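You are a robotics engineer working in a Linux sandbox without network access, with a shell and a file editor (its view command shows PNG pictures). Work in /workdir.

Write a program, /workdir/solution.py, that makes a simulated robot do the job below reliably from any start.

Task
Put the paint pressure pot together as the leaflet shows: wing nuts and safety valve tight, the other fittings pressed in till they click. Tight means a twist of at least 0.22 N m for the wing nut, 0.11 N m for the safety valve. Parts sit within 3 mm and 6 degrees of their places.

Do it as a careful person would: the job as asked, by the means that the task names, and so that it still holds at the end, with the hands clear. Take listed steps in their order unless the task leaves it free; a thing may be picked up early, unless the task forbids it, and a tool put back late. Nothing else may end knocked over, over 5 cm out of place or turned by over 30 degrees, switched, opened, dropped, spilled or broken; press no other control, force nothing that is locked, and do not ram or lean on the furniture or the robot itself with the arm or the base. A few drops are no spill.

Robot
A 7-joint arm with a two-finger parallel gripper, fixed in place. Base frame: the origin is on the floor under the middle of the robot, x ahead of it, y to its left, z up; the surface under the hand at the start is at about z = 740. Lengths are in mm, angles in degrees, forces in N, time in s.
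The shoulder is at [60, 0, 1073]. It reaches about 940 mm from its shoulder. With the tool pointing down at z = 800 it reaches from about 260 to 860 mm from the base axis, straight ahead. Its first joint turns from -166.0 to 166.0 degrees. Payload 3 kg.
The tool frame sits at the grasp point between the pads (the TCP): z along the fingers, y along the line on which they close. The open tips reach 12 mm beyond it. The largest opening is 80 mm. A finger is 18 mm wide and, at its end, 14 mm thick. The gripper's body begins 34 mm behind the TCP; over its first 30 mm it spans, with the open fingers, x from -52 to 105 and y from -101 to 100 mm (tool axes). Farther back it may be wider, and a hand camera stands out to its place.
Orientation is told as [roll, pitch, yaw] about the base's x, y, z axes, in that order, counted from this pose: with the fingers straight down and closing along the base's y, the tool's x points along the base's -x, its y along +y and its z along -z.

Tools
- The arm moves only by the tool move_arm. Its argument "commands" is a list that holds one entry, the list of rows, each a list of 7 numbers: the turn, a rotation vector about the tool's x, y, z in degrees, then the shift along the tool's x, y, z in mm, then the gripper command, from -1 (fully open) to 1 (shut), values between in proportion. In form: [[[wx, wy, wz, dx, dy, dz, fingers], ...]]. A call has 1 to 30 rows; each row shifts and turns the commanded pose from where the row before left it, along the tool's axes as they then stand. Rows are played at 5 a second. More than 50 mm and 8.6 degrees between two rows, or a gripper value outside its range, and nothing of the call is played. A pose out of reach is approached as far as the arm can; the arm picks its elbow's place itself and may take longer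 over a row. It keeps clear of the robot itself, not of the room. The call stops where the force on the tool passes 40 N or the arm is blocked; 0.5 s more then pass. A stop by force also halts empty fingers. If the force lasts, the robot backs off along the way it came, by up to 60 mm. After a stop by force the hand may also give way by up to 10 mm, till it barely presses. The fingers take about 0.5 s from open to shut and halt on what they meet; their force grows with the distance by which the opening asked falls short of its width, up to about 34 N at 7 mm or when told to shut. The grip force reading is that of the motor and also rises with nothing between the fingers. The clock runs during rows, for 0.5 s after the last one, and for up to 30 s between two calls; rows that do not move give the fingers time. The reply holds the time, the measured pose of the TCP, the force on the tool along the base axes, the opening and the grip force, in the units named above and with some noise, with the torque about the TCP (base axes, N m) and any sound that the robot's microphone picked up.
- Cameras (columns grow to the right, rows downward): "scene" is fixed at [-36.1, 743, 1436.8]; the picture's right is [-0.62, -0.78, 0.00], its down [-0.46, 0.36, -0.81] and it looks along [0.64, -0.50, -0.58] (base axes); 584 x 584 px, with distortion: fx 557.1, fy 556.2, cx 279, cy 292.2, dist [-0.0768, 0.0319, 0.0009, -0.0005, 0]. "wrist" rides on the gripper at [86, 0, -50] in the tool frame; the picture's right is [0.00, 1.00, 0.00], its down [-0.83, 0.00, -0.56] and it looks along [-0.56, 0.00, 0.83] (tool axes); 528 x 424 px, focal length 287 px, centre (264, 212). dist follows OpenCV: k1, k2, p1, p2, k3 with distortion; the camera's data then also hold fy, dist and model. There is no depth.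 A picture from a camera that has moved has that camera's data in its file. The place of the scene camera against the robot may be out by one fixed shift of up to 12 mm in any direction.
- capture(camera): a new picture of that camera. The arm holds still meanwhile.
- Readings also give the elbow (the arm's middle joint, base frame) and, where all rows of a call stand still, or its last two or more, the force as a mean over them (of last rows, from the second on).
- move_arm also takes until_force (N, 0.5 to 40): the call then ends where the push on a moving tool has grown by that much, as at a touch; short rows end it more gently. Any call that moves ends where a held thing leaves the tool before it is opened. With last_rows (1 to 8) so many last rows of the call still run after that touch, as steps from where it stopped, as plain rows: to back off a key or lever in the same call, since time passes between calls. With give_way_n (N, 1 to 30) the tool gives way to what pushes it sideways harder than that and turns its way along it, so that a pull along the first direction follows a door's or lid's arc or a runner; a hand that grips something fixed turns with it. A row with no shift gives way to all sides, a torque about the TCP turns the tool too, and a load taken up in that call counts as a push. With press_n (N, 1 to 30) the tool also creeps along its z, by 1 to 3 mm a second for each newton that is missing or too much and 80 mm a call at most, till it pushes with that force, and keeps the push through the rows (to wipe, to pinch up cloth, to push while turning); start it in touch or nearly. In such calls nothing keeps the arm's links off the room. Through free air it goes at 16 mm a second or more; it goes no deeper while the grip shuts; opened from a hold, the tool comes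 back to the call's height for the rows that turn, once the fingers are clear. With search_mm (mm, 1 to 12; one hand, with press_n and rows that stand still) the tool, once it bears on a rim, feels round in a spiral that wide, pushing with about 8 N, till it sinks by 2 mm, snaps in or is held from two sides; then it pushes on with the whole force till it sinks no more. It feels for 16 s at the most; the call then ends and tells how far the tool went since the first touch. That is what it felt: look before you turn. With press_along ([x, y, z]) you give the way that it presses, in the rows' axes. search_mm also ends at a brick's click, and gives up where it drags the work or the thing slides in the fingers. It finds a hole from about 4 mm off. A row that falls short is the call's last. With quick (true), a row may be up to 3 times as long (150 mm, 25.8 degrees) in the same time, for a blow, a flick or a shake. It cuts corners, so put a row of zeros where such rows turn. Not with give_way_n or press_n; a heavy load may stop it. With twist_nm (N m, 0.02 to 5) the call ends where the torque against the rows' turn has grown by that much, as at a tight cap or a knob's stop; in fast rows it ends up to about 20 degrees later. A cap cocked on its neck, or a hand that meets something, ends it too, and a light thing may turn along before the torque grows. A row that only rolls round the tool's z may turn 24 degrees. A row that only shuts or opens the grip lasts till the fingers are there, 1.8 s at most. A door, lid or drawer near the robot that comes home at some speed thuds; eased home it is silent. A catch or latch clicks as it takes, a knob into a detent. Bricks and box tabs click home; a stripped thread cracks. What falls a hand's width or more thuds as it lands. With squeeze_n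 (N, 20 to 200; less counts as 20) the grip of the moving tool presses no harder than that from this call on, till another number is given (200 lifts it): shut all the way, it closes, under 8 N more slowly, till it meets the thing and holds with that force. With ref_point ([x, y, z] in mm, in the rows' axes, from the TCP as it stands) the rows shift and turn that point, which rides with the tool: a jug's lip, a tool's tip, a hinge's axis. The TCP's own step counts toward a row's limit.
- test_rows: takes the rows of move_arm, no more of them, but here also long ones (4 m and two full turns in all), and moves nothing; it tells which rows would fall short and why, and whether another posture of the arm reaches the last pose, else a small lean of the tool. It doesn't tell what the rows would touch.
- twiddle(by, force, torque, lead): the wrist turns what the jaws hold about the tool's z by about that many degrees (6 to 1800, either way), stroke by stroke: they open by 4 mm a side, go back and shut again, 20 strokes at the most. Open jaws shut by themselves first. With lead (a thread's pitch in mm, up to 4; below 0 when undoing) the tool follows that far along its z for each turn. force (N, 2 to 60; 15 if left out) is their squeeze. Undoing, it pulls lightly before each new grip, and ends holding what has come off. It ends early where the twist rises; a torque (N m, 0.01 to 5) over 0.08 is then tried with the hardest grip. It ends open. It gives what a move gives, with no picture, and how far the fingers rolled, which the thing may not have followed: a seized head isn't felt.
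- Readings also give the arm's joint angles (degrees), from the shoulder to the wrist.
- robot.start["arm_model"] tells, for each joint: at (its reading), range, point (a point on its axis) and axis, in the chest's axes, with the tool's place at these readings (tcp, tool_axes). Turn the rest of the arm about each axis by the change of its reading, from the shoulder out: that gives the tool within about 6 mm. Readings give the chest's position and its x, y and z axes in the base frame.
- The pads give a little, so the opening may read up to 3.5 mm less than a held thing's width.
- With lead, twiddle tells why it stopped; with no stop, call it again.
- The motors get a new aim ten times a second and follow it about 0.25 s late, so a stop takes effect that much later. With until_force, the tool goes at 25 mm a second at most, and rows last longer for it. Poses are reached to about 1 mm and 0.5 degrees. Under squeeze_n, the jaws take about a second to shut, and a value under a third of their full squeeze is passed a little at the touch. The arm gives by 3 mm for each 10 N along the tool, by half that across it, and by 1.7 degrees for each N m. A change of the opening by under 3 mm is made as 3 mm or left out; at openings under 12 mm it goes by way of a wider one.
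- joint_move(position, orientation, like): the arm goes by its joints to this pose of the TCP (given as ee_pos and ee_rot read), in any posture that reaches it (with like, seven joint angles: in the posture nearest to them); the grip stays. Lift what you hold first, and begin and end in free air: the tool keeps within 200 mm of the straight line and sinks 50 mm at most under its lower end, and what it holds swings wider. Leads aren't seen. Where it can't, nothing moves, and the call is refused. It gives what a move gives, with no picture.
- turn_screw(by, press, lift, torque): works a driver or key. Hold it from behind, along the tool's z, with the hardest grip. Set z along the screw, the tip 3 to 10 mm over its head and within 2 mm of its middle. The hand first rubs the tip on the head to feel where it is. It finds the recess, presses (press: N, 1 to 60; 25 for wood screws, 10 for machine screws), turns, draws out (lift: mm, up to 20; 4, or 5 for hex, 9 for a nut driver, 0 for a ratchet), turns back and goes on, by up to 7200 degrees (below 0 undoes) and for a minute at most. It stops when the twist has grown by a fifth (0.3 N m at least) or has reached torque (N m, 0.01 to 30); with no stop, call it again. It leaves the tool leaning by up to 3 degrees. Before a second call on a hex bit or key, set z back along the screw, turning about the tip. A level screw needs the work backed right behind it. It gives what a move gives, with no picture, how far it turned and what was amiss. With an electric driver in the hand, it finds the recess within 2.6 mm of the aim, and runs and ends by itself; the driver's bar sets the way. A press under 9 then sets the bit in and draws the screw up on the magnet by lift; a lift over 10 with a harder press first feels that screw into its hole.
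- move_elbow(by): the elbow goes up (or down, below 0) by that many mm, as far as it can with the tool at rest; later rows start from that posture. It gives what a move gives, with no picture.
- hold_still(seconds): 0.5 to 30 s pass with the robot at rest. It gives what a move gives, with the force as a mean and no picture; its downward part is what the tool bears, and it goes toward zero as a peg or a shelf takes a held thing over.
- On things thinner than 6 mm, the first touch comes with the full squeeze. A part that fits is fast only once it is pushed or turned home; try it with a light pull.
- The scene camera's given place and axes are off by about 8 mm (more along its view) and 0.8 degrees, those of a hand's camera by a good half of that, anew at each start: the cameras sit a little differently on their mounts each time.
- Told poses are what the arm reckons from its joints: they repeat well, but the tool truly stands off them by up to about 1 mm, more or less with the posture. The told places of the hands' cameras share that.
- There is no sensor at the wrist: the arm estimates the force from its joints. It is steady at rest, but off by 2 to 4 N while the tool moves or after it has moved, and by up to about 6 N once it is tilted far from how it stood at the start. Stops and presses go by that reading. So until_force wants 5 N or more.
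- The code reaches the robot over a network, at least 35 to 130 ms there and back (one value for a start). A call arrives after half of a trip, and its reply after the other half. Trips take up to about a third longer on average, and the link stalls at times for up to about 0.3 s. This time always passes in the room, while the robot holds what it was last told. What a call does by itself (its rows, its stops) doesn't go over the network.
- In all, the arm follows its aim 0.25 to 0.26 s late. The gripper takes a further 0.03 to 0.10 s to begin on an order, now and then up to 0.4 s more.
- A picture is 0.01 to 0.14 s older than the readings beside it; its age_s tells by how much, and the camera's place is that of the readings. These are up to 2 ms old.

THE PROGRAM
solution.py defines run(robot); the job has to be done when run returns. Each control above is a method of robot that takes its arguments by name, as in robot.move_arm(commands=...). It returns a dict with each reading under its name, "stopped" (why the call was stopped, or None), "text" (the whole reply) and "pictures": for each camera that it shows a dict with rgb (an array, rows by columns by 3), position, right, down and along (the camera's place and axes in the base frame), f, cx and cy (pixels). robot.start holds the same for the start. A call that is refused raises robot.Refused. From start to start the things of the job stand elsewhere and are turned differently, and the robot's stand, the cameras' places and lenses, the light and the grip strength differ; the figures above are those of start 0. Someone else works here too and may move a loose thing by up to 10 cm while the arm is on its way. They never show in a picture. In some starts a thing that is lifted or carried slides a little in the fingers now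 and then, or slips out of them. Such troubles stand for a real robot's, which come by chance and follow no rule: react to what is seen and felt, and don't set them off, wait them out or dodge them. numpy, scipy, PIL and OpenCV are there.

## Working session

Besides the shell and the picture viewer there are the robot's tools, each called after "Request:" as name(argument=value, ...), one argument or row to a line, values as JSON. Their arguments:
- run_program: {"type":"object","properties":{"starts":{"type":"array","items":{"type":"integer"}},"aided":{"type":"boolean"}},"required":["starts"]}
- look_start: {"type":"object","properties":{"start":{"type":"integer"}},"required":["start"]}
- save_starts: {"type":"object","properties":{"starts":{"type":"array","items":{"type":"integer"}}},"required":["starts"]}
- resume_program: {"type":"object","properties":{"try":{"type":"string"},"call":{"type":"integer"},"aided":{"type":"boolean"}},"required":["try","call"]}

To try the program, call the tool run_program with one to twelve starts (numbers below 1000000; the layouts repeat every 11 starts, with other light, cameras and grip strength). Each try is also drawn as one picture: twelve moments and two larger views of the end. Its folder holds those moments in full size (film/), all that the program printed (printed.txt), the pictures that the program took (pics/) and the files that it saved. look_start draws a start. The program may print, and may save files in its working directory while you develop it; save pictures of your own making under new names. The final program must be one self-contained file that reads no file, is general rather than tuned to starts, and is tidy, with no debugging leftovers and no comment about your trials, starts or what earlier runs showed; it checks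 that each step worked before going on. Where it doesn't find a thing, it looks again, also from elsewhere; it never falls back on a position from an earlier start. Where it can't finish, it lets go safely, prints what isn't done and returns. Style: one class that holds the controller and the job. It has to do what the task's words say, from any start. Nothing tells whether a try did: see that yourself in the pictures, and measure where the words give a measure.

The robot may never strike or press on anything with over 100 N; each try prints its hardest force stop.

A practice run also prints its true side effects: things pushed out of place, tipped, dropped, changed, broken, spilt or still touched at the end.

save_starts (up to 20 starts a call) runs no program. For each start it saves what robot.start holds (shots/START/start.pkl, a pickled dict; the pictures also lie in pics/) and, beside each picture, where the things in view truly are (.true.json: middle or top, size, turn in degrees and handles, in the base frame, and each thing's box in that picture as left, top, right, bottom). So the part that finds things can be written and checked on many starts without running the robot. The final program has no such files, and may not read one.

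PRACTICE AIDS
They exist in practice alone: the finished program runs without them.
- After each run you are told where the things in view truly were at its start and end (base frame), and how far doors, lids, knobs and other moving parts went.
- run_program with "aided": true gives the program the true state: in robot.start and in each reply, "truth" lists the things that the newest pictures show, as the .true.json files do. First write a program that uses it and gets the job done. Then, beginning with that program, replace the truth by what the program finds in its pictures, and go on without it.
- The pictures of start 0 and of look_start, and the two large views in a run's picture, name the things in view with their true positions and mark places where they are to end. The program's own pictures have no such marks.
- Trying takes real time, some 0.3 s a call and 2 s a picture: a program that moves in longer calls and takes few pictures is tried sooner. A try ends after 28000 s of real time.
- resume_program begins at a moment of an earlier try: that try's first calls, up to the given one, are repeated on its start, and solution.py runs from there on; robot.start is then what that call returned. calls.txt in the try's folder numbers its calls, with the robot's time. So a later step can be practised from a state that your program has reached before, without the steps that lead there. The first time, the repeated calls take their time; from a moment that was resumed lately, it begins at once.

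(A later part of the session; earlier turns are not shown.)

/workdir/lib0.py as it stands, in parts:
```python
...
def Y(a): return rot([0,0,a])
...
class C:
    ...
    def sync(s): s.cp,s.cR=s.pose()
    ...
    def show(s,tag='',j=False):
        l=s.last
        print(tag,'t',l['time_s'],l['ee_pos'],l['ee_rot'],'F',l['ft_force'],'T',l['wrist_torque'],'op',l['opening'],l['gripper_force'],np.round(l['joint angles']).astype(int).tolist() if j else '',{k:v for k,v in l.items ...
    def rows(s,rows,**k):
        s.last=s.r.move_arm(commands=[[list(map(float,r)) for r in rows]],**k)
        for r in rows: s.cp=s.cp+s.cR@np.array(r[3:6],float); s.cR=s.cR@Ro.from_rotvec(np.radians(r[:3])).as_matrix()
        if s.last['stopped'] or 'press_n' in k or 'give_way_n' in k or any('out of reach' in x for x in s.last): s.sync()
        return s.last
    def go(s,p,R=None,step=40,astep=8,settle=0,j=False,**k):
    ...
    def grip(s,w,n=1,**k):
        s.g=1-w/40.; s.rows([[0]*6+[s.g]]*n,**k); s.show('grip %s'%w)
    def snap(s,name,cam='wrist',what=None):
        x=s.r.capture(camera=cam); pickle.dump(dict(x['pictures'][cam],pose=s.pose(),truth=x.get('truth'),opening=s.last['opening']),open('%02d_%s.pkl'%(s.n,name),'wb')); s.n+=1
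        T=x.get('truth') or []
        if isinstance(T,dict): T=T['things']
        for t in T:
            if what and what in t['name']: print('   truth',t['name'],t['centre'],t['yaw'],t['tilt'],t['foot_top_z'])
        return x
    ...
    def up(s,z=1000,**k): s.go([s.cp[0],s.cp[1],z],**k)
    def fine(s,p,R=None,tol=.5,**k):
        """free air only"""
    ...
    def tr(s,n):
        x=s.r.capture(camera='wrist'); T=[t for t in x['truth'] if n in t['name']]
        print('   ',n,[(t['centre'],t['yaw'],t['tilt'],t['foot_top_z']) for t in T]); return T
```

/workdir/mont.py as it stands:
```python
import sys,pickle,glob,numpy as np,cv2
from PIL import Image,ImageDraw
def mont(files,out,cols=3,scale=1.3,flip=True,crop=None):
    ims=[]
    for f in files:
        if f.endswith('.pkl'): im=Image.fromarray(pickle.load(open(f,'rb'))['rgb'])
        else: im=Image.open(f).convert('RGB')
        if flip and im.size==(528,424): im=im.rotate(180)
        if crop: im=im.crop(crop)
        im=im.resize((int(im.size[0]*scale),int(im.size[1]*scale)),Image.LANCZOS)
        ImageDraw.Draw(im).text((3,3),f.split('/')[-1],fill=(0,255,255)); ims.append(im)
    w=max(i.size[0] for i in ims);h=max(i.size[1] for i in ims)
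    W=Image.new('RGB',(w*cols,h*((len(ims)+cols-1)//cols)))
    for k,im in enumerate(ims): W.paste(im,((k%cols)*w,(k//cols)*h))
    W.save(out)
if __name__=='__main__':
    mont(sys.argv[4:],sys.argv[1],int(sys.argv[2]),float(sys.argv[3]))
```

```bash
cd /workdir; grep -v '^go' runs/014_start0/printed.txt | cut -c1-260
```

```text
grip 34 t 272.1 [654.9, 147.6, 924.2] [0.0, -0.3, -80.6] F [0.4, -1.6, -1.0] T [0.2, 0.22, 0.01] op 34.0 0.0  
    valve [([655.0, 147.0, 923.0], -171.0, 1, [899.0, 947.0])]
grip 0 t 280.1 [655.0, 147.2, 924.9] [0.4, 0.3, 160.0] F [1.4, 1.0, -1.7] T [0.28, -0.05, -0.03] op 23.9 34.0  
turn t 284.1 [655.0, 147.4, 923.9] [0.3, -0.3, -80.1] F [-1.9, 4.1, 0.8] T [0.16, -0.39, 0.08] op 23.9 34.1  
    valve [([655.0, 147.0, 922.0], -51.0, 1, [898.0, 946.0])]
grip 34 t 285.6 [654.9, 147.4, 923.8] [0.3, -0.3, -80.2] F [-0.9, 0.1, -1.3] T [0.12, -0.23, 0.07] op 34.0 0.1  
    valve [([655.0, 147.0, 922.0], -51.0, 1, [898.0, 946.0])]
grip 0 t 292.1 [655.4, 146.7, 923.2] [0.1, -0.2, 160.0] F [1.1, 1.0, -1.2] T [0.24, 0.03, -0.06] op 24.1 33.9  
turn t 296.0 [654.6, 147.2, 922.4] [0.4, -0.1, -80.4] F [1.4, 1.7, -1.1] T [0.25, -0.17, 0.06] op 23.9 33.4  
    valve [([655.0, 147.0, 921.0], 69.0, 1, [897.0, 945.0])]
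grip 34 t 297.1 [654.4, 146.3, 922.5] [0.1, 0.2, -79.9] F [-0.3, -0.5, -0.9] T [0.07, -0.05, -0.16] op 34.0 0.0  
    valve [([655.0, 147.0, 921.0], 69.0, 1, [897.0, 945.0])]
grip 0 t 305.1 [655.2, 146.8, 922.1] [0.1, 0.0, 160.1] F [1.2, 1.6, -1.4] T [-0.02, 0.16, 0.16] op 24.1 34.2  
turn t 308.9 [654.9, 147.1, 921.3] [0.2, -0.2, -80.4] F [-4.2, -0.4, 1.5] T [0.37, -0.21, -0.03] op 23.9 34.7  
    valve [([655.0, 147.0, 920.0], -172.0, 1, [896.0, 944.0])]
grip 34 t 310.1 [655.8, 146.4, 920.5] [0.1, 0.0, -79.8] F [0.5, -1.0, -1.1] T [0.13, 0.18, 0.0] op 34.0 0.0  
    valve [([655.0, 147.0, 920.0], -172.0, 1, [896.0, 944.0])]
grip 0 t 318.1 [655.7, 146.6, 921.5] [-0.2, -0.1, 160.0] F [1.7, 2.2, -0.2] T [-0.01, 0.02, -0.09] op 23.9 34.3  
turn t 321.8 [654.8, 146.7, 921.2] [0.1, -0.2, 9.1] F [0.2, -0.6, -1.4] T [0.28, -0.03, 0.19] op 21.1 34.0  {'stopped in row 12': 'the torque grew by the amount asked; the commanded pose is now the measured one'}
    valve [([655.0, 147.0, 920.0], 70.0, 1, [895.0, 944.0])]
more t 323.2 [654.7, 146.8, 921.2] [-0.1, -0.3, 7.0] F [-0.2, -1.5, -2.0] T [0.15, -0.06, 0.68] op 21.3 33.7  
    valve [([655.0, 147.0, 920.0], 70.0, 1, [895.0, 944.0])]
more t 324.5 [654.7, 146.8, 921.2] [0.0, -0.1, 3.8] F [-0.6, -0.8, -0.8] T [0.14, -0.08, 0.52] op 21.8 33.5  
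    valve [([655.0, 147.0, 920.0], 70.0, 1, [895.0, 944.0])]
more t 325.8 [654.7, 146.9, 921.2] [-0.1, -0.2, 0.8] F [0.7, -1.7, -2.0] T [0.06, 0.13, 0.5] op 22.4 33.7  
    valve [([655.0, 147.0, 920.0], 70.0, 1, [895.0, 944.0])]
more t 327.1 [654.7, 146.9, 921.2] [0.2, -0.3, -2.5] F [1.1, -1.1, -1.6] T [-0.05, 0.09, 0.36] op 23.0 33.8  
    valve [([655.0, 147.0, 920.0], 70.0, 1, [895.0, 944.0])]
more t 328.4 [654.7, 147.0, 921.2] [0.0, -0.3, -5.2] F [0.7, -0.9, -2.0] T [0.0, -0.1, 0.42] op 23.2 33.5  
    valve [([655.0, 147.0, 920.0], 70.0, 1, [895.0, 944.0])]
more t 329.7 [654.7, 147.0, 921.2] [0.2, 0.1, -8.5] F [0.0, -1.0, -1.7] T [-0.05, 0.02, 0.41] op 23.5 33.6  
    valve [([655.0, 147.0, 920.0], 70.0, 1, [895.0, 944.0])]
more t 330.9 [654.9, 147.0, 921.2] [0.1, 0.0, -11.5] F [1.1, -0.4, -1.3] T [0.03, 0.01, 0.34] op 23.8 33.7  
    valve [([655.0, 147.0, 920.0], 70.0, 1, [895.0, 944.0])]
more t 332.2 [654.8, 147.1, 921.2] [0.0, 0.0, -14.6] F [0.3, -0.9, -1.2] T [0.12, 0.19, 0.45] op 23.9 34.5  
    valve [([655.0, 147.0, 920.0], 70.0, 1, [895.0, 944.0])]
more t 333.5 [654.9, 147.0, 921.2] [0.1, -0.3, -17.5] F [-0.1, -0.9, -1.1] T [0.04, 0.1, 0.34] op 23.9 34.1  
    valve [([655.0, 147.0, 920.0], 70.0, 1, [895.0, 944.0])]
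more t 334.8 [654.9, 147.1, 921.2] [0.1, -0.3, -20.7] F [-0.1, -0.7, -1.2] T [0.14, 0.07, 0.35] op 23.9 33.9  
    valve [([655.0, 147.0, 920.0], 70.0, 1, [895.0, 944.0])]
```

```bash
cd /workdir
tail -2 runs/014_start0/calls.txt
cat > solution.py <<'EOF'
import sys; sys.path.insert(0,'/workdir')
from lib0 import *
def run(robot):
    c=C(robot,1); X,Yy=706,145; P=np.array([705,146.3]); a=np.radians(-1.3); M=np.array([[np.cos(a),-np.sin(a)],[np.sin(a),np.cos(a)]])
    c.grip(36,1); c.up(1000); c.sync()
    for name,src,zg,w,dst,zin,yaw,yaw2 in (('tube',(556,-25),897,40,(0,46),1055,0,90),('gauge',(493,-212),788,60,(0,-50),952,0,90),('air reg',(556,-90),793,50,(0,0),963,90,45),('knob',(635,-45),770,50,(0,0),995,0,0)):
        c.g=1-w/40
        c.go([*src,1000],Y(yaw)); c.fine([*src,zg+42]); c.snap(name[:3]+'0',what=name); c.up(zg,step=5,settle=1); c.grip(0,2); c.up(zg+30,step=8,settle=1); c.snap(name[:3]+'1',what=name); c.up(max(1030,zin+50))
        d=P+M@dst
        c.go([*d,c.cp[2]],Y(yaw2)); c.fine([*d,zin],step=10); c.snap(name[:3]+'2',what=name)
        c.rows([[0]*6+[1]]*10,press_n=5,search_mm=3); c.show('search'); c.tr(name)
        if name=='tube': c.go([c.cp[0],c.cp[1],930],step=4,until_force=10); c.tr(name); c.snap('tub3')
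        for f in (6,10,14,18,22,26,30):
            c.rows([[0]*6+[1]]*8,press_n=f); c.show('press %d'%f); c.tr(name)
            if 'click' in c.last['text']: print(c.last['text']); break
        c.snap(name[:3]+'4')
        c.grip(c.last['opening']+10,1); c.up(1030,step=10); c.sync(); c.snap(name[:3]+'5',what=name)
EOF
```

```text
251 334.8 s move_arm
252 334.9 s capture
```

Request:
resume_program(
  try="runs/014_start0",
  call=250,
  aided=true,
)

```text
start 0: the program ran to its end; ended at 544 s after 148 calls; force stops 0; side effects: none; picture: runs/015_start0/film.png
truly, at the start (base frame, mm): pot liner middle [776.0, -227.0, 813.0], turned 46.0 degrees; lid gasket middle [746.0, -55.0, 766.0], turned -90.0 degrees; pot lid middle [721.0, 385.0, 782.0], turned -90.0 degrees; wing nut middle [496.0, 532.0, 760.0], turned -108.0 degrees; wing nut middle [507.0, 453.0, 760.0], turned -92.0 degrees; wing nut middle [572.0, 449.0, 760.0], turned 73.0 degrees; wing nut middle [483.0, 608.0, 748.0], turned 17.0 degrees; pickup tube middle [556.0, -25.0, 837.0], turned -90.0 degrees; air regulator middle [556.0, -90.0, 789.0], turned -90.0 degrees; regulator knob middle [635.0, -45.0, 763.0], turned 84.0 degrees; pressure gauge middle [493.0, -212.0, 773.0], turned -177.0 degrees; safety valve middle [556.0, -225.0, 785.0], turned -90.0 degrees; pressure pot middle [706.0, 145.0, 831.0], turned -90.0 degrees
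truly, at the end (base frame, mm): pot lid middle [707.0, 146.0, 906.0], turned -91.0 degrees; wing nut middle [497.0, 535.0, 760.0], turned -108.0 degrees; wing nut middle [649.0, 205.0, 904.0], turned 64.0 degrees; wing nut middle [574.0, 451.0, 760.0], turned 73.0 degrees; wing nut middle [483.0, 608.0, 748.0], turned 17.0 degrees; pickup tube middle [708.0, 192.0, 857.0], turned 0.0 degrees; air regulator middle [707.0, 146.0, 941.0], turned -135.0 degrees; regulator knob middle [707.0, 147.0, 972.0], turned 83.0 degrees; pressure gauge middle [706.0, 96.0, 919.0], turned -86.0 degrees; safety valve middle [657.0, 147.0, 920.0], turned 70.0 degrees; pressure pot middle [706.0, 145.0, 831.0], turned -91.0 degrees; paint pot board middle [672.0, 145.0, 776.0], turned -90.0 degrees; leaflet middle [1054.0, 362.0, 873.0], turned -83.0 degrees
9 33.9  
go [705.  146.3 995. ] -> t 512.5 [704.8, 145.5, 995.2] [0.2, -0.2, 0.4] F [0.9, -0.6, -0.9] T [0.14, 0.18, 0.21] op 30.9 34.1  
go [705.  146.3 995. ] -> t 513.5 [705.5, 146.3, 995.0] [-0.2, 0.1, -0.1] F [1.6, -0.5, -0.3] T [0.16, 0.24, 0.21] op 30.9 33.7  
go [705.  146.3 995. ] -> t 514.5 [704.8, 147.2, 995.2] [-0.2, 0.1, -0.1] F [0.9, -0.8, -0.7] T [0.13, 0.18, 0.07] op 30.9 34.2  
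go [705.  146.3 995. ] -> t 515.5 [704.5, 145.5, 995.1] [0.2, -0.2, -0.1] F [0.9, -0.8, -2.0] T [0.16, 0.24, 0.13] op 30.9 34.0  
   truth regulator knob [705.0, 145.0, 989.0] 84.0 0 [978.0, 1001.0]
search t 523.8 [706.3, 147.0, 978.7] [-0.2, 0.0, -0.3] F [0.4, -0.8, 0.5] T [-0.08, 0.07, 0.02] op 30.9 34.1  {'the tool went since the first touch': [0.8, 0.8, 0.0], 'stopped in row 10': 'it sank and bears again, or is held from two sides; the commanded pose is now the measured one'}
    knob [([706.0, 147.0, 973.0], 83.0, 0, [961.0, 984.0])]
press 6 t 526.0 [706.6, 146.8, 978.5] [-0.1, -0.2, -0.3] F [-2.2, -1.7, 7.2] T [-0.08, 0.14, 0.05] op 30.9 34.2  
    knob [([707.0, 147.0, 973.0], 83.0, 0, [961.0, 984.0])]
press 10 t 528.4 [706.8, 146.8, 978.5] [-0.1, -0.2, -0.3] F [-2.4, -1.2, 7.8] T [-0.08, 0.11, 0.04] op 30.9 34.3  
    knob [([707.0, 147.0, 973.0], 83.0, 0, [961.0, 984.0])]
press 14 t 530.6 [707.1, 146.9, 978.3] [-0.1, -0.3, -0.3] F [-3.4, -1.3, 13.6] T [-0.05, 0.1, 0.04] op 30.9 33.8  
    knob [([707.0, 147.0, 972.0], 83.0, 0, [961.0, 984.0])]
press 18 t 532.9 [706.4, 146.7, 977.2] [0.0, -0.3, -0.2] F [-7.7, -3.6, 19.1] T [-0.04, 0.24, 0.06] op 30.9 34.3  {'heard': 'snap'}
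    knob [([707.0, 146.0, 971.0], 83.0, 1, [960.0, 983.0])]
press 22 t 535.2 [706.6, 146.7, 977.1] [-0.1, -0.5, -0.2] F [-11.4, -5.3, 25.1] T [-0.18, 0.25, 0.07] op 30.9 34.3  
    knob [([707.0, 146.0, 971.0], 83.0, 0, [960.0, 983.0])]
press 26 t 537.5 [706.8, 146.7, 976.7] [-0.1, -0.7, -0.2] F [-5.8, -3.0, 23.6] T [-0.1, 0.15, 0.11] op 30.9 34.0  
    knob [([707.0, 146.0, 971.0], 83.0, 0, [960.0, 983.0])]
press 30 t 539.8 [707.6, 146.5, 975.2] [0.0, -0.9, -0.1] F [-7.2, -3.2, 28.2] T [-0.07, 0.14, 0.16] op 31.1 33.5  
    knob [([707.0, 146.0, 971.0], 83.0, 0, [960.0, 983.0])]
grip 41.1 t 542.2 [707.4, 146.7, 975.6] [-0.1, -0.8, 0.0] F [0.5, -0.6, -0.7] T [0.07, 0.08, 0.0] op 41.2 0.1  
go [ 707.6  146.5 1030. ] -> t 544.0 [706.8, 147.2, 1012.5] [-0.2, -0.1, 0.0] F [0.5, -1.3, -1.0] T [0.19, 0.13, -0.11] op 41.2 0.0  
   truth regulator knob [707.0, 147.0, 972.0] 83.0 1 [960.0, 983.0]
```

```bash
cd /workdir; cat runs/015_start0/printed.txt | cut -c1-300; python3 mont.py /tmp/m.png 5 0.76 runs/015_start0/*.pkl
```

```text
grip 36 t 334.6 [654.5, 147.1, 921.1] [0.1, -0.3, -18.0] F [-0.1, -0.7, -1.0] T [0.13, 0.06, 0.0] op 36.0 0.1  
go [ 654.5  147.1 1000. ] -> t 335.6 [655.2, 146.2, 1000.0] [0.1, -0.3, -18.0] F [-0.4, -0.2, -0.1] T [0.06, -0.05, 0.07] op 36.0 0.1  
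go [ 556.  -25. 1000.] -> t 338.0 [555.0, -23.7, 999.3] [0.1, 0.0, -0.2] F [0.2, -0.1, -0.9] T [0.19, 0.15, -0.04] op 40.0 0.1  
go [556. -25. 939.] -> t 339.9 [554.7, -24.4, 939.4] [0.1, 0.2, -0.2] F [-0.4, -0.7, -1.8] T [0.13, 0.05, 0.0] op 40.0 0.2  
go [556. -25. 939.] -> t 340.9 [555.7, -25.0, 938.2] [0.1, 0.2, -0.2] F [-0.5, -0.9, -1.5] T [0.08, 0.08, 0.03] op 40.0 0.1  
go [556. -25. 939.] -> t 341.9 [556.9, -24.8, 939.2] [-0.2, -0.2, 0.3] F [-0.6, -0.9, -0.8] T [0.07, 0.11, 0.02] op 40.0 0.1  
go [556. -25. 939.] -> t 342.9 [555.6, -24.9, 939.4] [0.1, 0.2, -0.2] F [-0.1, -1.5, -0.8] T [0.12, 0.04, -0.02] op 40.0 0.0  
   truth pickup tube [556.0, -25.0, 837.0] -90.0 0 [752.0, 923.0]
go [556. -25. 897.] -> t 345.6 [555.4, -25.0, 896.7] [0.1, 0.2, -0.2] F [-0.3, -0.6, -0.2] T [0.07, -0.03, 0.07] op 40.0 0.0  
grip 0 t 346.8 [555.4, -25.0, 896.7] [0.1, 0.2, -0.2] F [-0.2, -0.6, -0.1] T [0.06, -0.01, 0.09] op 21.3 34.1  
go [556. -25. 927.] -> t 348.4 [555.2, -24.9, 926.9] [0.1, 0.2, -0.2] F [-0.4, -0.9, -1.5] T [0.23, 0.03, -0.22] op 21.3 33.9  
   truth pickup tube [556.0, -25.0, 868.0] -90.0 0 [782.0, 953.0]
go [ 556.  -25. 1105.] -> t 350.1 [555.0, -25.8, 1104.9] [0.1, 0.0, -0.2] F [1.7, -0.3, -2.3] T [0.05, 0.32, -0.04] op 21.3 34.1  
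go [ 706.   192.3 1105. ] -> t 353.1 [705.8, 190.6, 1105.0] [0.1, 0.0, 89.7] F [0.2, -1.5, -2.0] T [0.06, 0.07, 0.14] op 21.3 34.5  
go [ 706.   192.3 1055. ] -> t 355.1 [706.1, 191.2, 1055.1] [0.1, -0.1, 89.6] F [0.5, -0.5, -1.3] T [-0.08, 0.1, 0.03] op 21.3 34.2  
go [ 706.   192.3 1055. ] -> t 356.1 [705.9, 192.8, 1055.1] [0.1, -0.1, 90.1] F [-0.3, -1.0, -1.7] T [0.1, 0.06, 0.01] op 21.3 33.4  
go [ 706.   192.3 1055. ] -> t 357.1 [705.9, 192.7, 1055.2] [0.1, -0.1, 90.1] F [-0.4, -1.1, -1.9] T [0.11, 0.05, 0.02] op 21.3 33.6  
   truth pickup tube [706.0, 193.0, 996.0] 0.0 0 [910.0, 1082.0]
search t 369.7 [706.0, 192.2, 975.5] [0.1, 0.0, 90.1] F [-0.7, -0.8, -0.9] T [0.08, 0.09, 0.24] op 21.3 34.3  
    tube [([706.0, 192.0, 916.0], 0.0, 0, [831.0, 1002.0])]
go [706.  192.2 930. ] -> t 372.8 [706.2, 191.9, 929.4] [0.1, -0.1, 90.1] F [0.0, -1.6, -1.8] T [0.18, -0.06, 0.07] op 21.3 33.8  
    tube [([706.0, 192.0, 870.0], 0.0, 0, [785.0, 956.0])]
press 6 t 375.2 [706.6, 191.5, 917.5] [-0.4, -0.1, 90.1] F [-3.4, -1.5, 5.7] T [0.02, 0.09, 0.06] op 21.1 34.3  
    tube [([707.0, 192.0, 858.0], 0.0, 0, [773.0, 944.0])]
press 10 t 377.5 [706.7, 191.5, 917.4] [-0.4, -0.1, 90.1] F [-4.7, -2.1, 9.1] T [0.03, 0.15, 0.05] op 21.3 33.8  
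    tube [([707.0, 192.0, 858.0], 0.0, 0, [773.0, 944.0])]
press 14 t 379.8 [706.8, 191.5, 917.3] [-0.4, -0.2, 90.1] F [-6.7, -2.6, 14.5] T [-0.01, 0.21, 0.08] op 21.3 33.8  
    tube [([707.0, 192.0, 858.0], 0.0, 0, [773.0, 944.0])]
press 18 t 382.1 [706.9, 191.5, 917.3] [-0.4, -0.2, 90.1] F [-7.5, -2.7, 16.2] T [-0.01, 0.24, 0.06] op 21.3 33.9  
    tube [([707.0, 192.0, 858.0], 0.0, 0, [773.0, 944.0])]
press 22 t 384.4 [707.1, 191.5, 917.3] [-0.4, -0.2, 90.0] F [-9.1, -3.1, 20.9] T [0.02, 0.33, 0.02] op 21.3 33.6  
    tube [([707.0, 192.0, 858.0], 0.0, 0, [773.0, 944.0])]
press 26 t 386.8 [707.0, 191.5, 917.3] [-0.4, -0.2, 90.0] F [-8.9, -4.5, 25.9] T [0.01, 0.41, 0.03] op 21.3 34.2  
    tube [([708.0, 192.0, 858.0], 0.0, 0, [773.0, 944.0])]
press 30 t 389.1 [707.2, 191.5, 917.3] [-0.4, -0.2, 90.0] F [-10.1, -5.1, 29.6] T [0.02, 0.47, 0.04] op 21.3 34.1  
    tube [([708.0, 192.0, 858.0], 0.0, 0, [773.0, 944.0])]
grip 31.3 t 391.0 [707.1, 191.4, 917.7] [-0.4, -0.2, 90.0] F [-0.1, -0.3, -2.0] T [0.06, 0.15, 0.1] op 31.4 0.1  
go [ 707.2  191.5 1030. ] -> t 394.0 [706.8, 191.7, 1012.7] [-0.4, -0.2, 90.0] F [0.1, -0.4, -1.5] T [0.07, 0.02, -0.2] op 31.4 0.1  
   truth pickup tube [707.0, 191.0, 857.0] 0.0 1 [772.0, 943.0]
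go [ 493. -212. 1000.] -> t 397.1 [494.2, -212.8, 1001.7] [-0.2, 0.2, 0.0] F [-0.3, -0.8, -0.4] T [0.1, 0.05, -0.12] op 60.3 0.0  
go [ 493. -212.  830.] -> t 398.9 [493.9, -212.8, 831.8] [-0.4, 0.3, 0.2] F [-0.8, -1.0, 0.0] T [-0.06, -0.1, -0.05] op 60.3 0.1  
go [ 493. -212.  830.] -> t 399.9 [492.9, -212.3, 829.8] [0.0, 0.0, 0.2] F [-0.6, -1.4, -0.6] T [0.12, -0.1, -0.05] op 60.3 0.0  
   truth pressure gauge [493.0, -212.0, 773.0] -177.0 0 [752.0, 794.0]
go [ 493. -212.  788.] -> t 402.6 [493.3, -212.0, 788.1] [0.0, 0.0, 0.2] F [-1.0, -0.3, -0.6] T [-0.05, 0.01, 0.2] op 60.3 0.1  
grip 0 t 404.3 [493.3, -211.8, 788.0] [0.0, 0.0, 0.1] F [-0.7, -0.5, -0.6] T [-0.07, 0.0, 0.1] op 40.7 33.9  
go [ 493. -212.  818.] -> t 405.9 [493.3, -211.9, 817.8] [0.0, 0.0, 0.1] F [-0.3, -0.3, -1.7] T [0.0, -0.04, -0.19] op 40.7 33.6  
   truth pressure gauge [493.0, -212.0, 803.0] -176.0 1 [782.0, 824.0]
go [ 493. -212. 1030.] -> t 407.8 [492.6, -212.7, 1029.1] [0.1, 0.1, 0.0] F [-0.4, -0.7, -1.1] T [0.01, 0.05, -0.01] op 40.7 33.9  
go [ 703.9   96.3 1030. ] -> t 410.8 [703.6, 95.4, 1031.0] [-0.1, 0.0, 89.8] F [0.5, -1.0, -1.9] T [-0.05, 0.18, -0.12] op 40.7 34.0  
go [703.9  96.3 952. ] -> t 413.2 [704.3, 95.7, 953.3] [-0.2, -0.2, 89.8] F [0.2, -0.6, -1.6] T [0.1, -0.09, -0.02] op 40.7 34.4  
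go [703.9  96.3 952. ] -> t 414.2 [703.5, 96.2, 951.9] [0.0, 0.1, 90.1] F [0.2, -0.3, -1.1] T [0.08, -0.06, -0.07] op 40.7 33.8  
   truth pressure gauge [704.0, 96.0, 937.0] -86.0 1 [916.0, 958.0]
search t 423.6 [703.7, 95.9, 935.7] [-0.2, 0.2, 90.1] F [0.8, 0.1, 0.2] T [-0.04, 0.02, 0.0] op 40.7 33.9  {'the tool went since the first touch': [-0.3, -0.3, 0.3], 'stopped in row 10': 'it sank and bears again, or is held from two sides; the commanded pose is now the measured one'}
    gauge [([704.0, 96.0, 921.0], -86.0, 1, [899.0, 942.0])]
press 6 t 425.9 [703.7, 95.9, 935.4] [-0.4, 0.2, 90.1] F [1.2, 0.0, 5.9] T [-0.01, 0.07, -0.01] op 40.7 33.7  
    gauge [([704.0, 95.0, 920.0], -86.0, 1, [899.0, 942.0])]
press 10 t 428.2 [703.9, 95.9, 935.2] [-0.4, 0.2, 90.1] F [0.4, -0.7, 9.6] T [0.05, 0.12, -0.03] op 40.7 33.3  
    gauge [([704.0, 95.0, 920.0], -86.0, 1, [899.0, 942.0])]
press 14 t 430.5 [704.8, 96.1, 934.9] [-0.5, 0.2, 90.1] F [-0.1, -1.0, 13.4] T [0.05, 0.22, -0.04] op 40.7 33.7  
    gauge [([705.0, 96.0, 920.0], -86.0, 1, [899.0, 942.0])]
press 18 t 432.8 [704.6, 95.9, 933.6] [-0.3, 0.2, 90.0] F [-1.5, -1.4, 17.4] T [0.12, 0.45, -0.08] op 40.7 34.1  {'heard': 'snap'}
    gauge [([705.0, 95.0, 919.0], -86.0, 1, [898.0, 940.0])]
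press 22 t 435.1 [704.7, 95.8, 933.4] [-0.5, 0.2, 90.0] F [-2.7, -1.4, 20.2] T [0.1, 0.42, -0.09] op 40.7 34.0  
    gauge [([705.0, 95.0, 919.0], -86.0, 0, [898.0, 940.0])]
press 26 t 437.4 [704.8, 95.8, 933.2] [-0.6, 0.1, 90.1] F [-5.6, -2.4, 26.1] T [0.1, 0.39, -0.06] op 40.7 34.2  
    gauge [([705.0, 95.0, 919.0], -86.0, 0, [898.0, 940.0])]
press 30 t 439.7 [705.0, 95.9, 933.2] [-0.8, 0.1, 90.1] F [-5.7, -2.7, 26.4] T [0.11, 0.33, -0.06] op 40.7 34.0  
    gauge [([705.0, 95.0, 919.0], -86.0, 0, [898.0, 940.0])]
grip 50.7 t 441.7 [704.8, 96.0, 933.9] [-0.9, 0.2, 90.1] F [0.2, -0.5, -0.4] T [0.11, 0.14, 0.0] op 50.8 0.0  
go [ 705.    95.9 1030. ] -> t 444.3 [704.4, 96.1, 1012.5] [-0.2, 0.3, 90.1] F [-1.0, -0.5, -1.4] T [0.19, -0.03, -0.19] op 50.8 0.2  
   truth pressure gauge [705.0, 96.0, 919.0] -86.0 1 [898.0, 941.0]
go [ 556.  -90. 1000.] -> t 446.4 [555.5, -90.1, 1000.5] [-0.1, -0.2, 89.7] F [0.8, -0.6, -0.4] T [0.18, 0.24, 0.04] op 50.8 0.0  
go [556. -90. 835.] -> t 448.2 [555.3, -90.1, 834.8] [-0.1, -0.1, 89.7] F [1.0, -0.5, -0.9] T [0.1, 0.2, 0.14] op 50.8 0.1  
go [556. -90. 835.] -> t 449.1 [555.9, -89.1, 835.0] [-0.1, -0.1, 90.2] F [1.0, -0.8, -1.1] T [0.09, 0.21, 0.04] op 50.8 0.0  
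go [556. -90. 835.] -> t 450.1 [556.0, -90.3, 835.0] [0.3, 0.3, 90.2] F [0.6, -1.6, -1.5] T [0.08, 0.19, -0.12] op 50.8 0.0  
go [556. -90. 835.] -> t 451.1 [556.0, -90.4, 835.1] [-0.1, -0.1, 89.7] F [0.9, -1.5, -1.7] T [0.23, 0.14, -0.12] op 50.8 0.0  
   truth air regulator [556.0, -90.0, 789.0] -90.0 0 [758.0, 820.0]
go [556. -90. 793.] -> t 453.8 [556.2, -90.3, 793.2] [-0.1, -0.1, 89.7] F [-0.5, -0.8, -1.0] T [0.02, 0.08, 0.06] op 50.8 0.1  
grip 0 t 455.0 [556.2, -90.3, 793.2] [-0.1, -0.1, 89.7] F [0.1, -1.2, -0.8] T [0.1, 0.1, 0.03] op 35.4 34.1  
go [556. -90. 823.] -> t 456.6 [556.6, -90.3, 823.4] [-0.1, -0.1, 89.7] F [-0.8, -0.4, -3.1] T [0.01, 0.09, -0.12] op 35.4 34.5  
   truth air regulator [556.0, -90.0, 819.0] -90.0 0 [788.0, 850.0]
go [ 556.  -90. 1030.] -> t 458.5 [556.1, -90.7, 1030.5] [0.0, -0.1, 89.7] F [0.5, -0.3, -3.3] T [0.16, 0.2, -0.24] op 35.4 33.7  
go [ 705.   146.3 1030. ] -> t 461.3 [705.7, 143.7, 1031.5] [0.2, -0.1, 44.9] F [0.9, -1.2, -1.3] T [0.33, 0.09, -0.07] op 35.4 34.0  
go [705.  146.3 963. ] -> t 464.3 [705.6, 146.0, 963.8] [0.2, -0.1, 44.9] F [0.3, -0.9, -2.5] T [0.11, 0.15, -0.02] op 35.4 34.3  
go [705.  146.3 963. ] -> t 465.3 [705.2, 145.5, 962.5] [0.2, -0.1, 44.9] F [0.8, -0.8, -1.9] T [0.18, 0.25, -0.03] op 35.4 34.3  
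go [705.  146.3 963. ] -> t 466.3 [705.0, 146.8, 963.4] [-0.3, -0.1, 44.9] F [0.9, -0.9, -1.6] T [0.07, 0.29, -0.18] op 35.4 33.7  
go [705.  146.3 963. ] -> t 467.2 [705.1, 146.0, 962.9] [0.1, 0.4, 44.9] F [1.1, -0.2, -1.8] T [0.03, 0.25, -0.22] op 35.4 33.7  
   truth air regulator [705.0, 146.0, 959.0] -135.0 1 [928.0, 990.0]
search t 474.0 [706.1, 146.2, 946.4] [-0.1, 0.4, 44.8] F [-1.7, -1.4, -1.5] T [-0.08, 0.12, -0.06] op 35.4 33.7  {'the tool went since the first touch': [0.7, 0.3, 0.2], 'stopped in row 10': 'it sank and bears again, or is held from two sides; the commanded pose is now the measured one'}
    air reg [([706.0, 146.0, 942.0], -135.0, 1, [911.0, 973.0])]
press 6 t 476.3 [706.3, 146.1, 946.1] [-0.2, 0.3, 44.8] F [-2.8, -2.4, 4.0] T [-0.08, 0.07, -0.04] op 35.4 33.7  
    air reg [([706.0, 146.0, 942.0], -135.0, 0, [911.0, 973.0])]
press 10 t 478.6 [706.4, 146.1, 946.0] [-0.3, 0.2, 44.8] F [-3.9, -2.0, 7.7] T [-0.03, 0.04, -0.03] op 35.4 33.6  
    air reg [([707.0, 146.0, 942.0], -135.0, 0, [911.0, 973.0])]
press 14 t 480.9 [706.5, 145.9, 945.8] [-0.2, 0.2, 44.8] F [-6.5, -2.8, 14.2] T [-0.05, 0.15, -0.03] op 35.4 34.2  
    air reg [([707.0, 146.0, 942.0], -135.0, 0, [911.0, 973.0])]
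press 18 t 483.2 [705.9, 145.9, 944.8] [-0.4, 0.1, 44.8] F [-10.0, -3.4, 16.4] T [-0.04, -0.07, 0.02] op 35.4 34.2  {'heard': 'snap'}
    air reg [([706.0, 146.0, 941.0], -135.0, 0, [910.0, 972.0])]
press 22 t 485.5 [706.1, 146.0, 944.7] [-0.4, 0.0, 44.8] F [-10.1, -3.5, 20.8] T [0.02, 0.13, 0.01] op 35.4 34.1  
    air reg [([706.0, 146.0, 941.0], -135.0, 0, [910.0, 972.0])]
press 26 t 487.7 [706.3, 146.0, 944.6] [-0.4, -0.2, 44.8] F [-11.1, -3.8, 25.2] T [0.06, 0.05, 0.03] op 35.4 34.4  
    air reg [([706.0, 146.0, 941.0], -135.0, 0, [909.0, 972.0])]
press 30 t 490.0 [706.5, 146.2, 944.3] [-0.4, -0.3, 44.8] F [-12.3, -4.1, 29.4] T [0.01, 0.11, 0.04] op 35.6 33.8  
    air reg [([707.0, 146.0, 941.0], -135.0, 0, [909.0, 972.0])]
grip 45.6 t 492.3 [706.3, 146.4, 944.6] [-0.6, -0.2, 44.9] F [-0.6, -0.9, -1.3] T [0.07, -0.01, -0.05] op 45.5 0.0  
go [ 706.5  146.2 1030. ] -> t 494.7 [707.3, 146.0, 1011.8] [-0.2, 0.3, 44.9] F [1.4, -1.5, -0.5] T [0.11, 0.14, -0.22] op 45.5 0.0  
   truth air regulator [706.0, 146.0, 941.0] -135.0 1 [910.0, 972.0]
go [ 635.  -45. 1000.] -> t 496.6 [634.9, -44.3, 1001.0] [-0.2, 0.2, -0.1] F [0.7, -0.2, -0.1] T [0.08, 0.35, -0.09] op 50.5 0.1  
go [635. -45. 812.] -> t 498.4 [634.2, -44.8, 812.4] [-0.2, 0.2, -0.1] F [0.1, -0.4, -1.2] T [-0.06, 0.19, 0.02] op 50.5 0.1  
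go [635. -45. 812.] -> t 499.4 [634.7, -45.0, 812.5] [0.2, -0.2, -0.1] F [0.8, -0.7, -1.7] T [0.04, 0.21, 0.0] op 50.5 0.0  
go [635. -45. 812.] -> t 500.4 [634.9, -44.6, 811.6] [-0.2, 0.2, -0.1] F [0.1, -0.1, -1.5] T [0.06, 0.1, 0.06] op 50.5 0.2  
go [635. -45. 812.] -> t 501.4 [635.6, -45.6, 812.7] [0.2, -0.2, 0.4] F [0.3, -0.1, -1.4] T [0.0, 0.02, 0.02] op 50.5 0.0  
   truth regulator knob [635.0, -45.0, 763.0] 84.0 0 [752.0, 775.0]
go [635. -45. 770.] -> t 504.1 [635.5, -45.0, 770.6] [0.2, -0.2, 0.4] F [0.1, -1.3, -0.9] T [0.15, 0.11, -0.03] op 50.5 0.1  
grip 0 t 505.3 [635.4, -45.3, 769.6] [0.2, -0.2, 0.4] F [0.2, -1.4, -1.5] T [0.16, 0.09, 0.02] op 30.9 34.0  
go [635. -45. 800.] -> t 506.9 [635.2, -45.8, 800.0] [0.2, -0.2, 0.4] F [1.0, -0.5, -1.0] T [0.23, 0.24, -0.11] op 30.9 33.6  
   truth regulator knob [635.0, -46.0, 794.0] 84.0 0 [783.0, 806.0]
go [ 635.  -45. 1045.] -> t 508.9 [635.4, -46.4, 1044.9] [0.2, -0.1, 0.4] F [1.2, -1.3, -2.2] T [0.17, 0.21, 0.07] op 30.9 34.0  
go [ 705.   146.3 1045. ] -> t 510.7 [704.9, 145.5, 1046.1] [0.1, -0.2, 0.4] F [-0.2, -1.0, 0.0] T [0.26, -0.05, 0.1] op 30.9 33.9  
go [705.  146.3 995. ] -> t 512.5 [704.8, 145.5, 995.2] [0.2, -0.2, 0.4] F [0.9, -0.6, -0.9] T [0.14, 0.18, 0.21] op 30.9 34.1  
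go [705.  146.3 995. ] -> t 513.5 [705.5, 146.3, 995.0] [-0.2, 0.1, -0.1] F [1.6, -0.5, -0.3] T [0.16, 0.24, 0.21] op 30.9 33.7  
go [705.  146.3 995. ] -> t 514.5 [704.8, 147.2, 995.2] [-0.2, 0.1, -0.1] F [0.9, -0.8, -0.7] T [0.13, 0.18, 0.07] op 30.9 34.2  
go [705.  146.3 995. ] -> t 515.5 [704.5, 145.5, 995.1] [0.2, -0.2, -0.1] F [0.9, -0.8, -2.0] T [0.16, 0.24, 0.13] op 30.9 34.0  
   truth regulator knob [705.0, 145.0, 989.0] 84.0 0 [978.0, 1001.0]
search t 523.8 [706.3, 147.0, 978.7] [-0.2, 0.0, -0.3] F [0.4, -0.8, 0.5] T [-0.08, 0.07, 0.02] op 30.9 34.1  {'the tool went since the first touch': [0.8, 0.8, 0.0], 'stopped in row 10': 'it sank and bears again, or is held from two sides; the commanded pose is now the measured one'}
    knob [([706.0, 147.0, 973.0], 83.0, 0, [961.0, 984.0])]
press 6 t 526.0 [706.6, 146.8, 978.5] [-0.1, -0.2, -0.3] F [-2.2, -1.7, 7.2] T [-0.08, 0.14, 0.05] op 30.9 34.2  
    knob [([707.0, 147.0, 973.0], 83.0, 0, [961.0, 984.0])]
press 10 t 528.4 [706.8, 146.8, 978.5] [-0.1, -0.2, -0.3] F [-2.4, -1.2, 7.8] T [-0.08, 0.11, 0.04] op 30.9 34.3  
    knob [([707.0, 147.0, 973.0], 83.0, 0, [961.0, 984.0])]
press 14 t 530.6 [707.1, 146.9, 978.3] [-0.1, -0.3, -0.3] F [-3.4, -1.3, 13.6] T [-0.05, 0.1, 0.04] op 30.9 33.8  
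    knob [([707.0, 147.0, 972.0], 83.0, 0, [961.0, 984.0])]
press 18 t 532.9 [706.4, 146.7, 977.2] [0.0, -0.3, -0.2] F [-7.7, -3.6, 19.1] T [-0.04, 0.24, 0.06] op 30.9 34.3  {'heard': 'snap'}
    knob [([707.0, 146.0, 971.0], 83.0, 1, [960.0, 983.0])]
press 22 t 535.2 [706.6, 146.7, 977.1] [-0.1, -0.5, -0.2] F [-11.4, -5.3, 25.1] T [-0.18, 0.25, 0.07] op 30.9 34.3  
    knob [([707.0, 146.0, 971.0], 83.0, 0, [960.0, 983.0])]
press 26 t 537.5 [706.8, 146.7, 976.7] [-0.1, -0.7, -0.2] F [-5.8, -3.0, 23.6] T [-0.1, 0.15, 0.11] op 30.9 34.0  
    knob [([707.0, 146.0, 971.0], 83.0, 0, [960.0, 983.0])]
press 30 t 539.8 [707.6, 146.5, 975.2] [0.0, -0.9, -0.1] F [-7.2, -3.2, 28.2] T [-0.07, 0.14, 0.16] op 31.1 33.5  
    knob [([707.0, 146.0, 971.0], 83.0, 0, [960.0, 983.0])]
grip 41.1 t 542.2 [707.4, 146.7, 975.6] [-0.1, -0.8, 0.0] F [0.5, -0.6, -0.7] T [0.07, 0.08, 0.0] op 41.2 0.1  
go [ 707.6  146.5 1030. ] -> t 544.0 [706.8, 147.2, 1012.5] [-0.2, -0.1, 0.0] F [0.5, -1.3, -1.0] T [0.19, 0.13, -0.11] op 41.2 0.0  
   truth regulator knob [707.0, 147.0, 972.0] 83.0 1 [960.0, 983.0]
```

View /tmp/m.png

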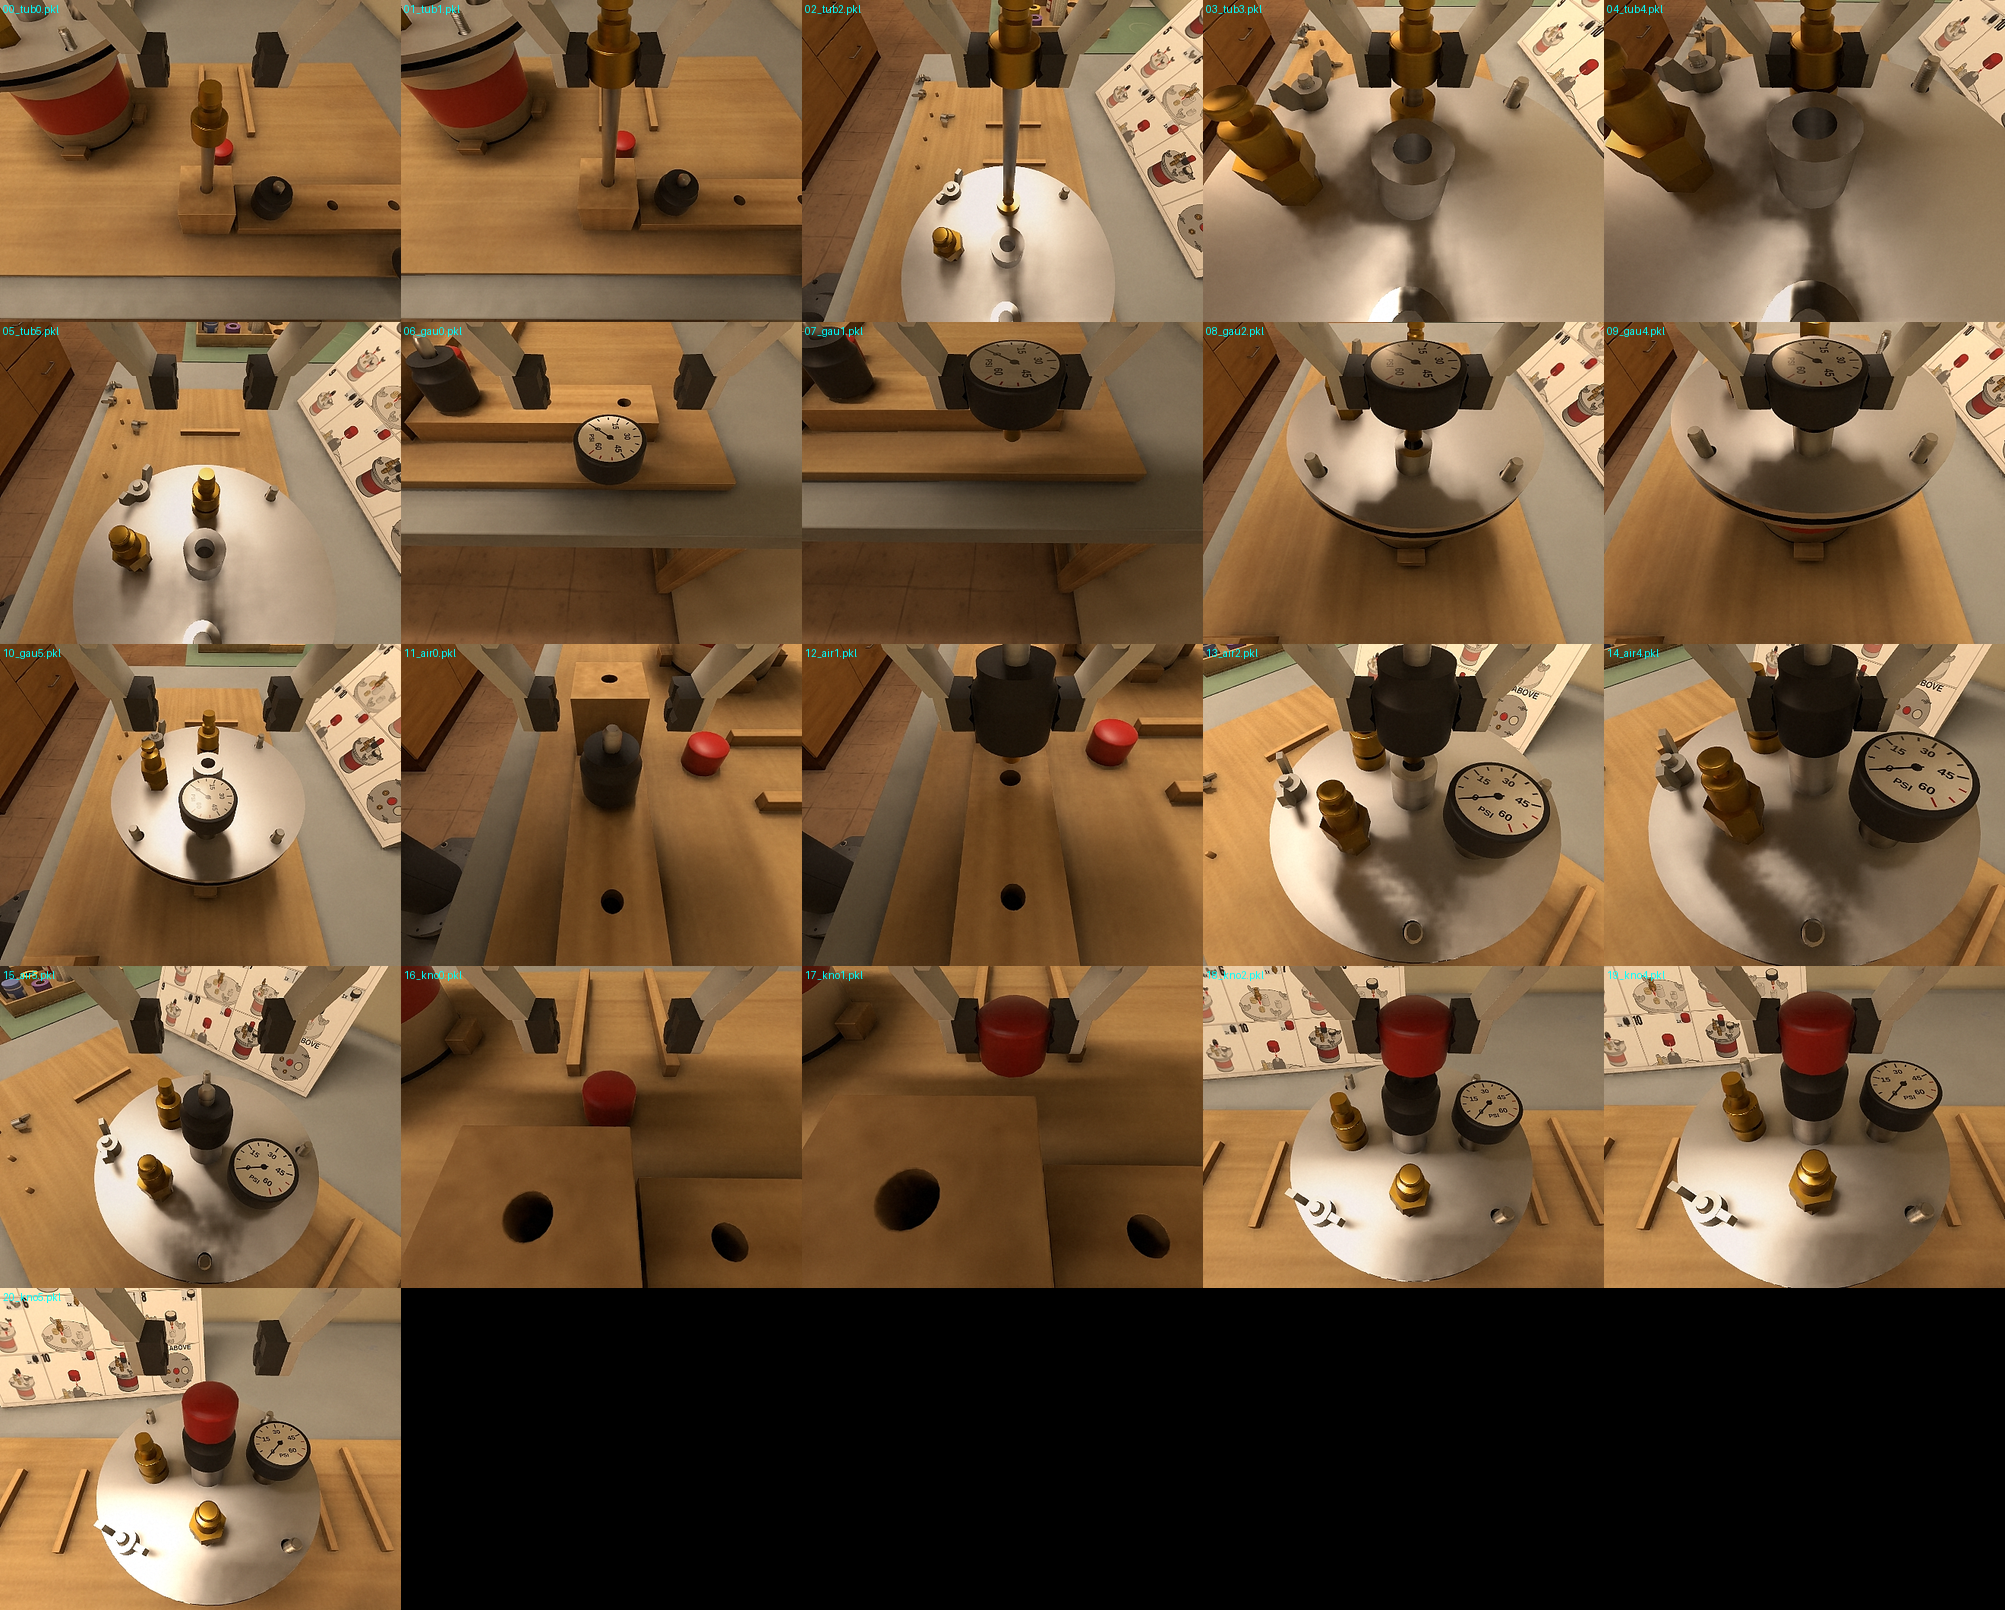

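```bash
cd /workdir; sed -n 250,300p runs/015_start0/calls.txt
```

```text
250 333.6 s capture
251 334.6 s move_arm
252 335.6 s move_arm
253 338.0 s move_arm
254 339.9 s move_arm
255 340.9 s move_arm
256 341.9 s move_arm
257 342.9 s move_arm
258 343.0 s capture
259 345.6 s move_arm
260 346.8 s move_arm
261 348.4 s move_arm
262 348.5 s capture
263 350.1 s move_arm
264 353.1 s move_arm
265 355.1 s move_arm
266 356.1 s move_arm
267 357.1 s move_arm
268 357.1 s capture
269 369.7 s move_arm
270 369.8 s capture
271 372.8 s move_arm
272 372.9 s capture
273 373.0 s capture
274 375.2 s move_arm
275 375.3 s capture
276 377.5 s move_arm
277 377.6 s capture
278 379.8 s move_arm
279 379.9 s capture
280 382.1 s move_arm
281 382.2 s capture
282 384.4 s move_arm
283 384.6 s capture
284 386.8 s move_arm
285 386.9 s capture
286 389.1 s move_arm
287 389.1 s capture
288 389.2 s capture
289 391.0 s move_arm
290 394.0 s move_arm
291 394.1 s capture
292 397.1 s move_arm
293 398.9 s move_arm
294 399.9 s move_arm
295 399.9 s capture
296 402.6 s move_arm
297 404.3 s move_arm
298 405.9 s move_arm
299 406.0 s capture
300 407.8 s move_arm
```

```bash
cd /workdir; cat > solution.py <<'EOF'
import sys; sys.path.insert(0,'/workdir')
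from lib0 import *
def run(robot):
    c=C(robot,1)
    for i in range(14):
        c.rows([[0,0,0,0,0,-2,1]]+[[0]*6+[1]]*2); c.show('up'); c.tr('tube')
    c.sync()
    c.go(c.cp,Y(0)); c.fine([706,192,925],Y(0))
    for f in (6,12,18,24,30):
        c.rows([[0]*6+[1]]*8,press_n=f); c.show('press %d'%f); c.tr('tube')
    c.snap('t')
    for i in range(14):
        c.rows([[0,0,0,0,0,-2,1]]+[[0]*6+[1]]*2); c.show('up'); c.tr('tube')
EOF
python3 - <<'EOF'
from mont import *
mont(['runs/015_start0/04_tub4.pkl','runs/015_start0/05_tub5.pkl','runs/015_start0/20_kno5.pkl'],'/tmp/m.png',3,3,crop=(160,50,370,330))
EOF
```

```text
(no output)
```

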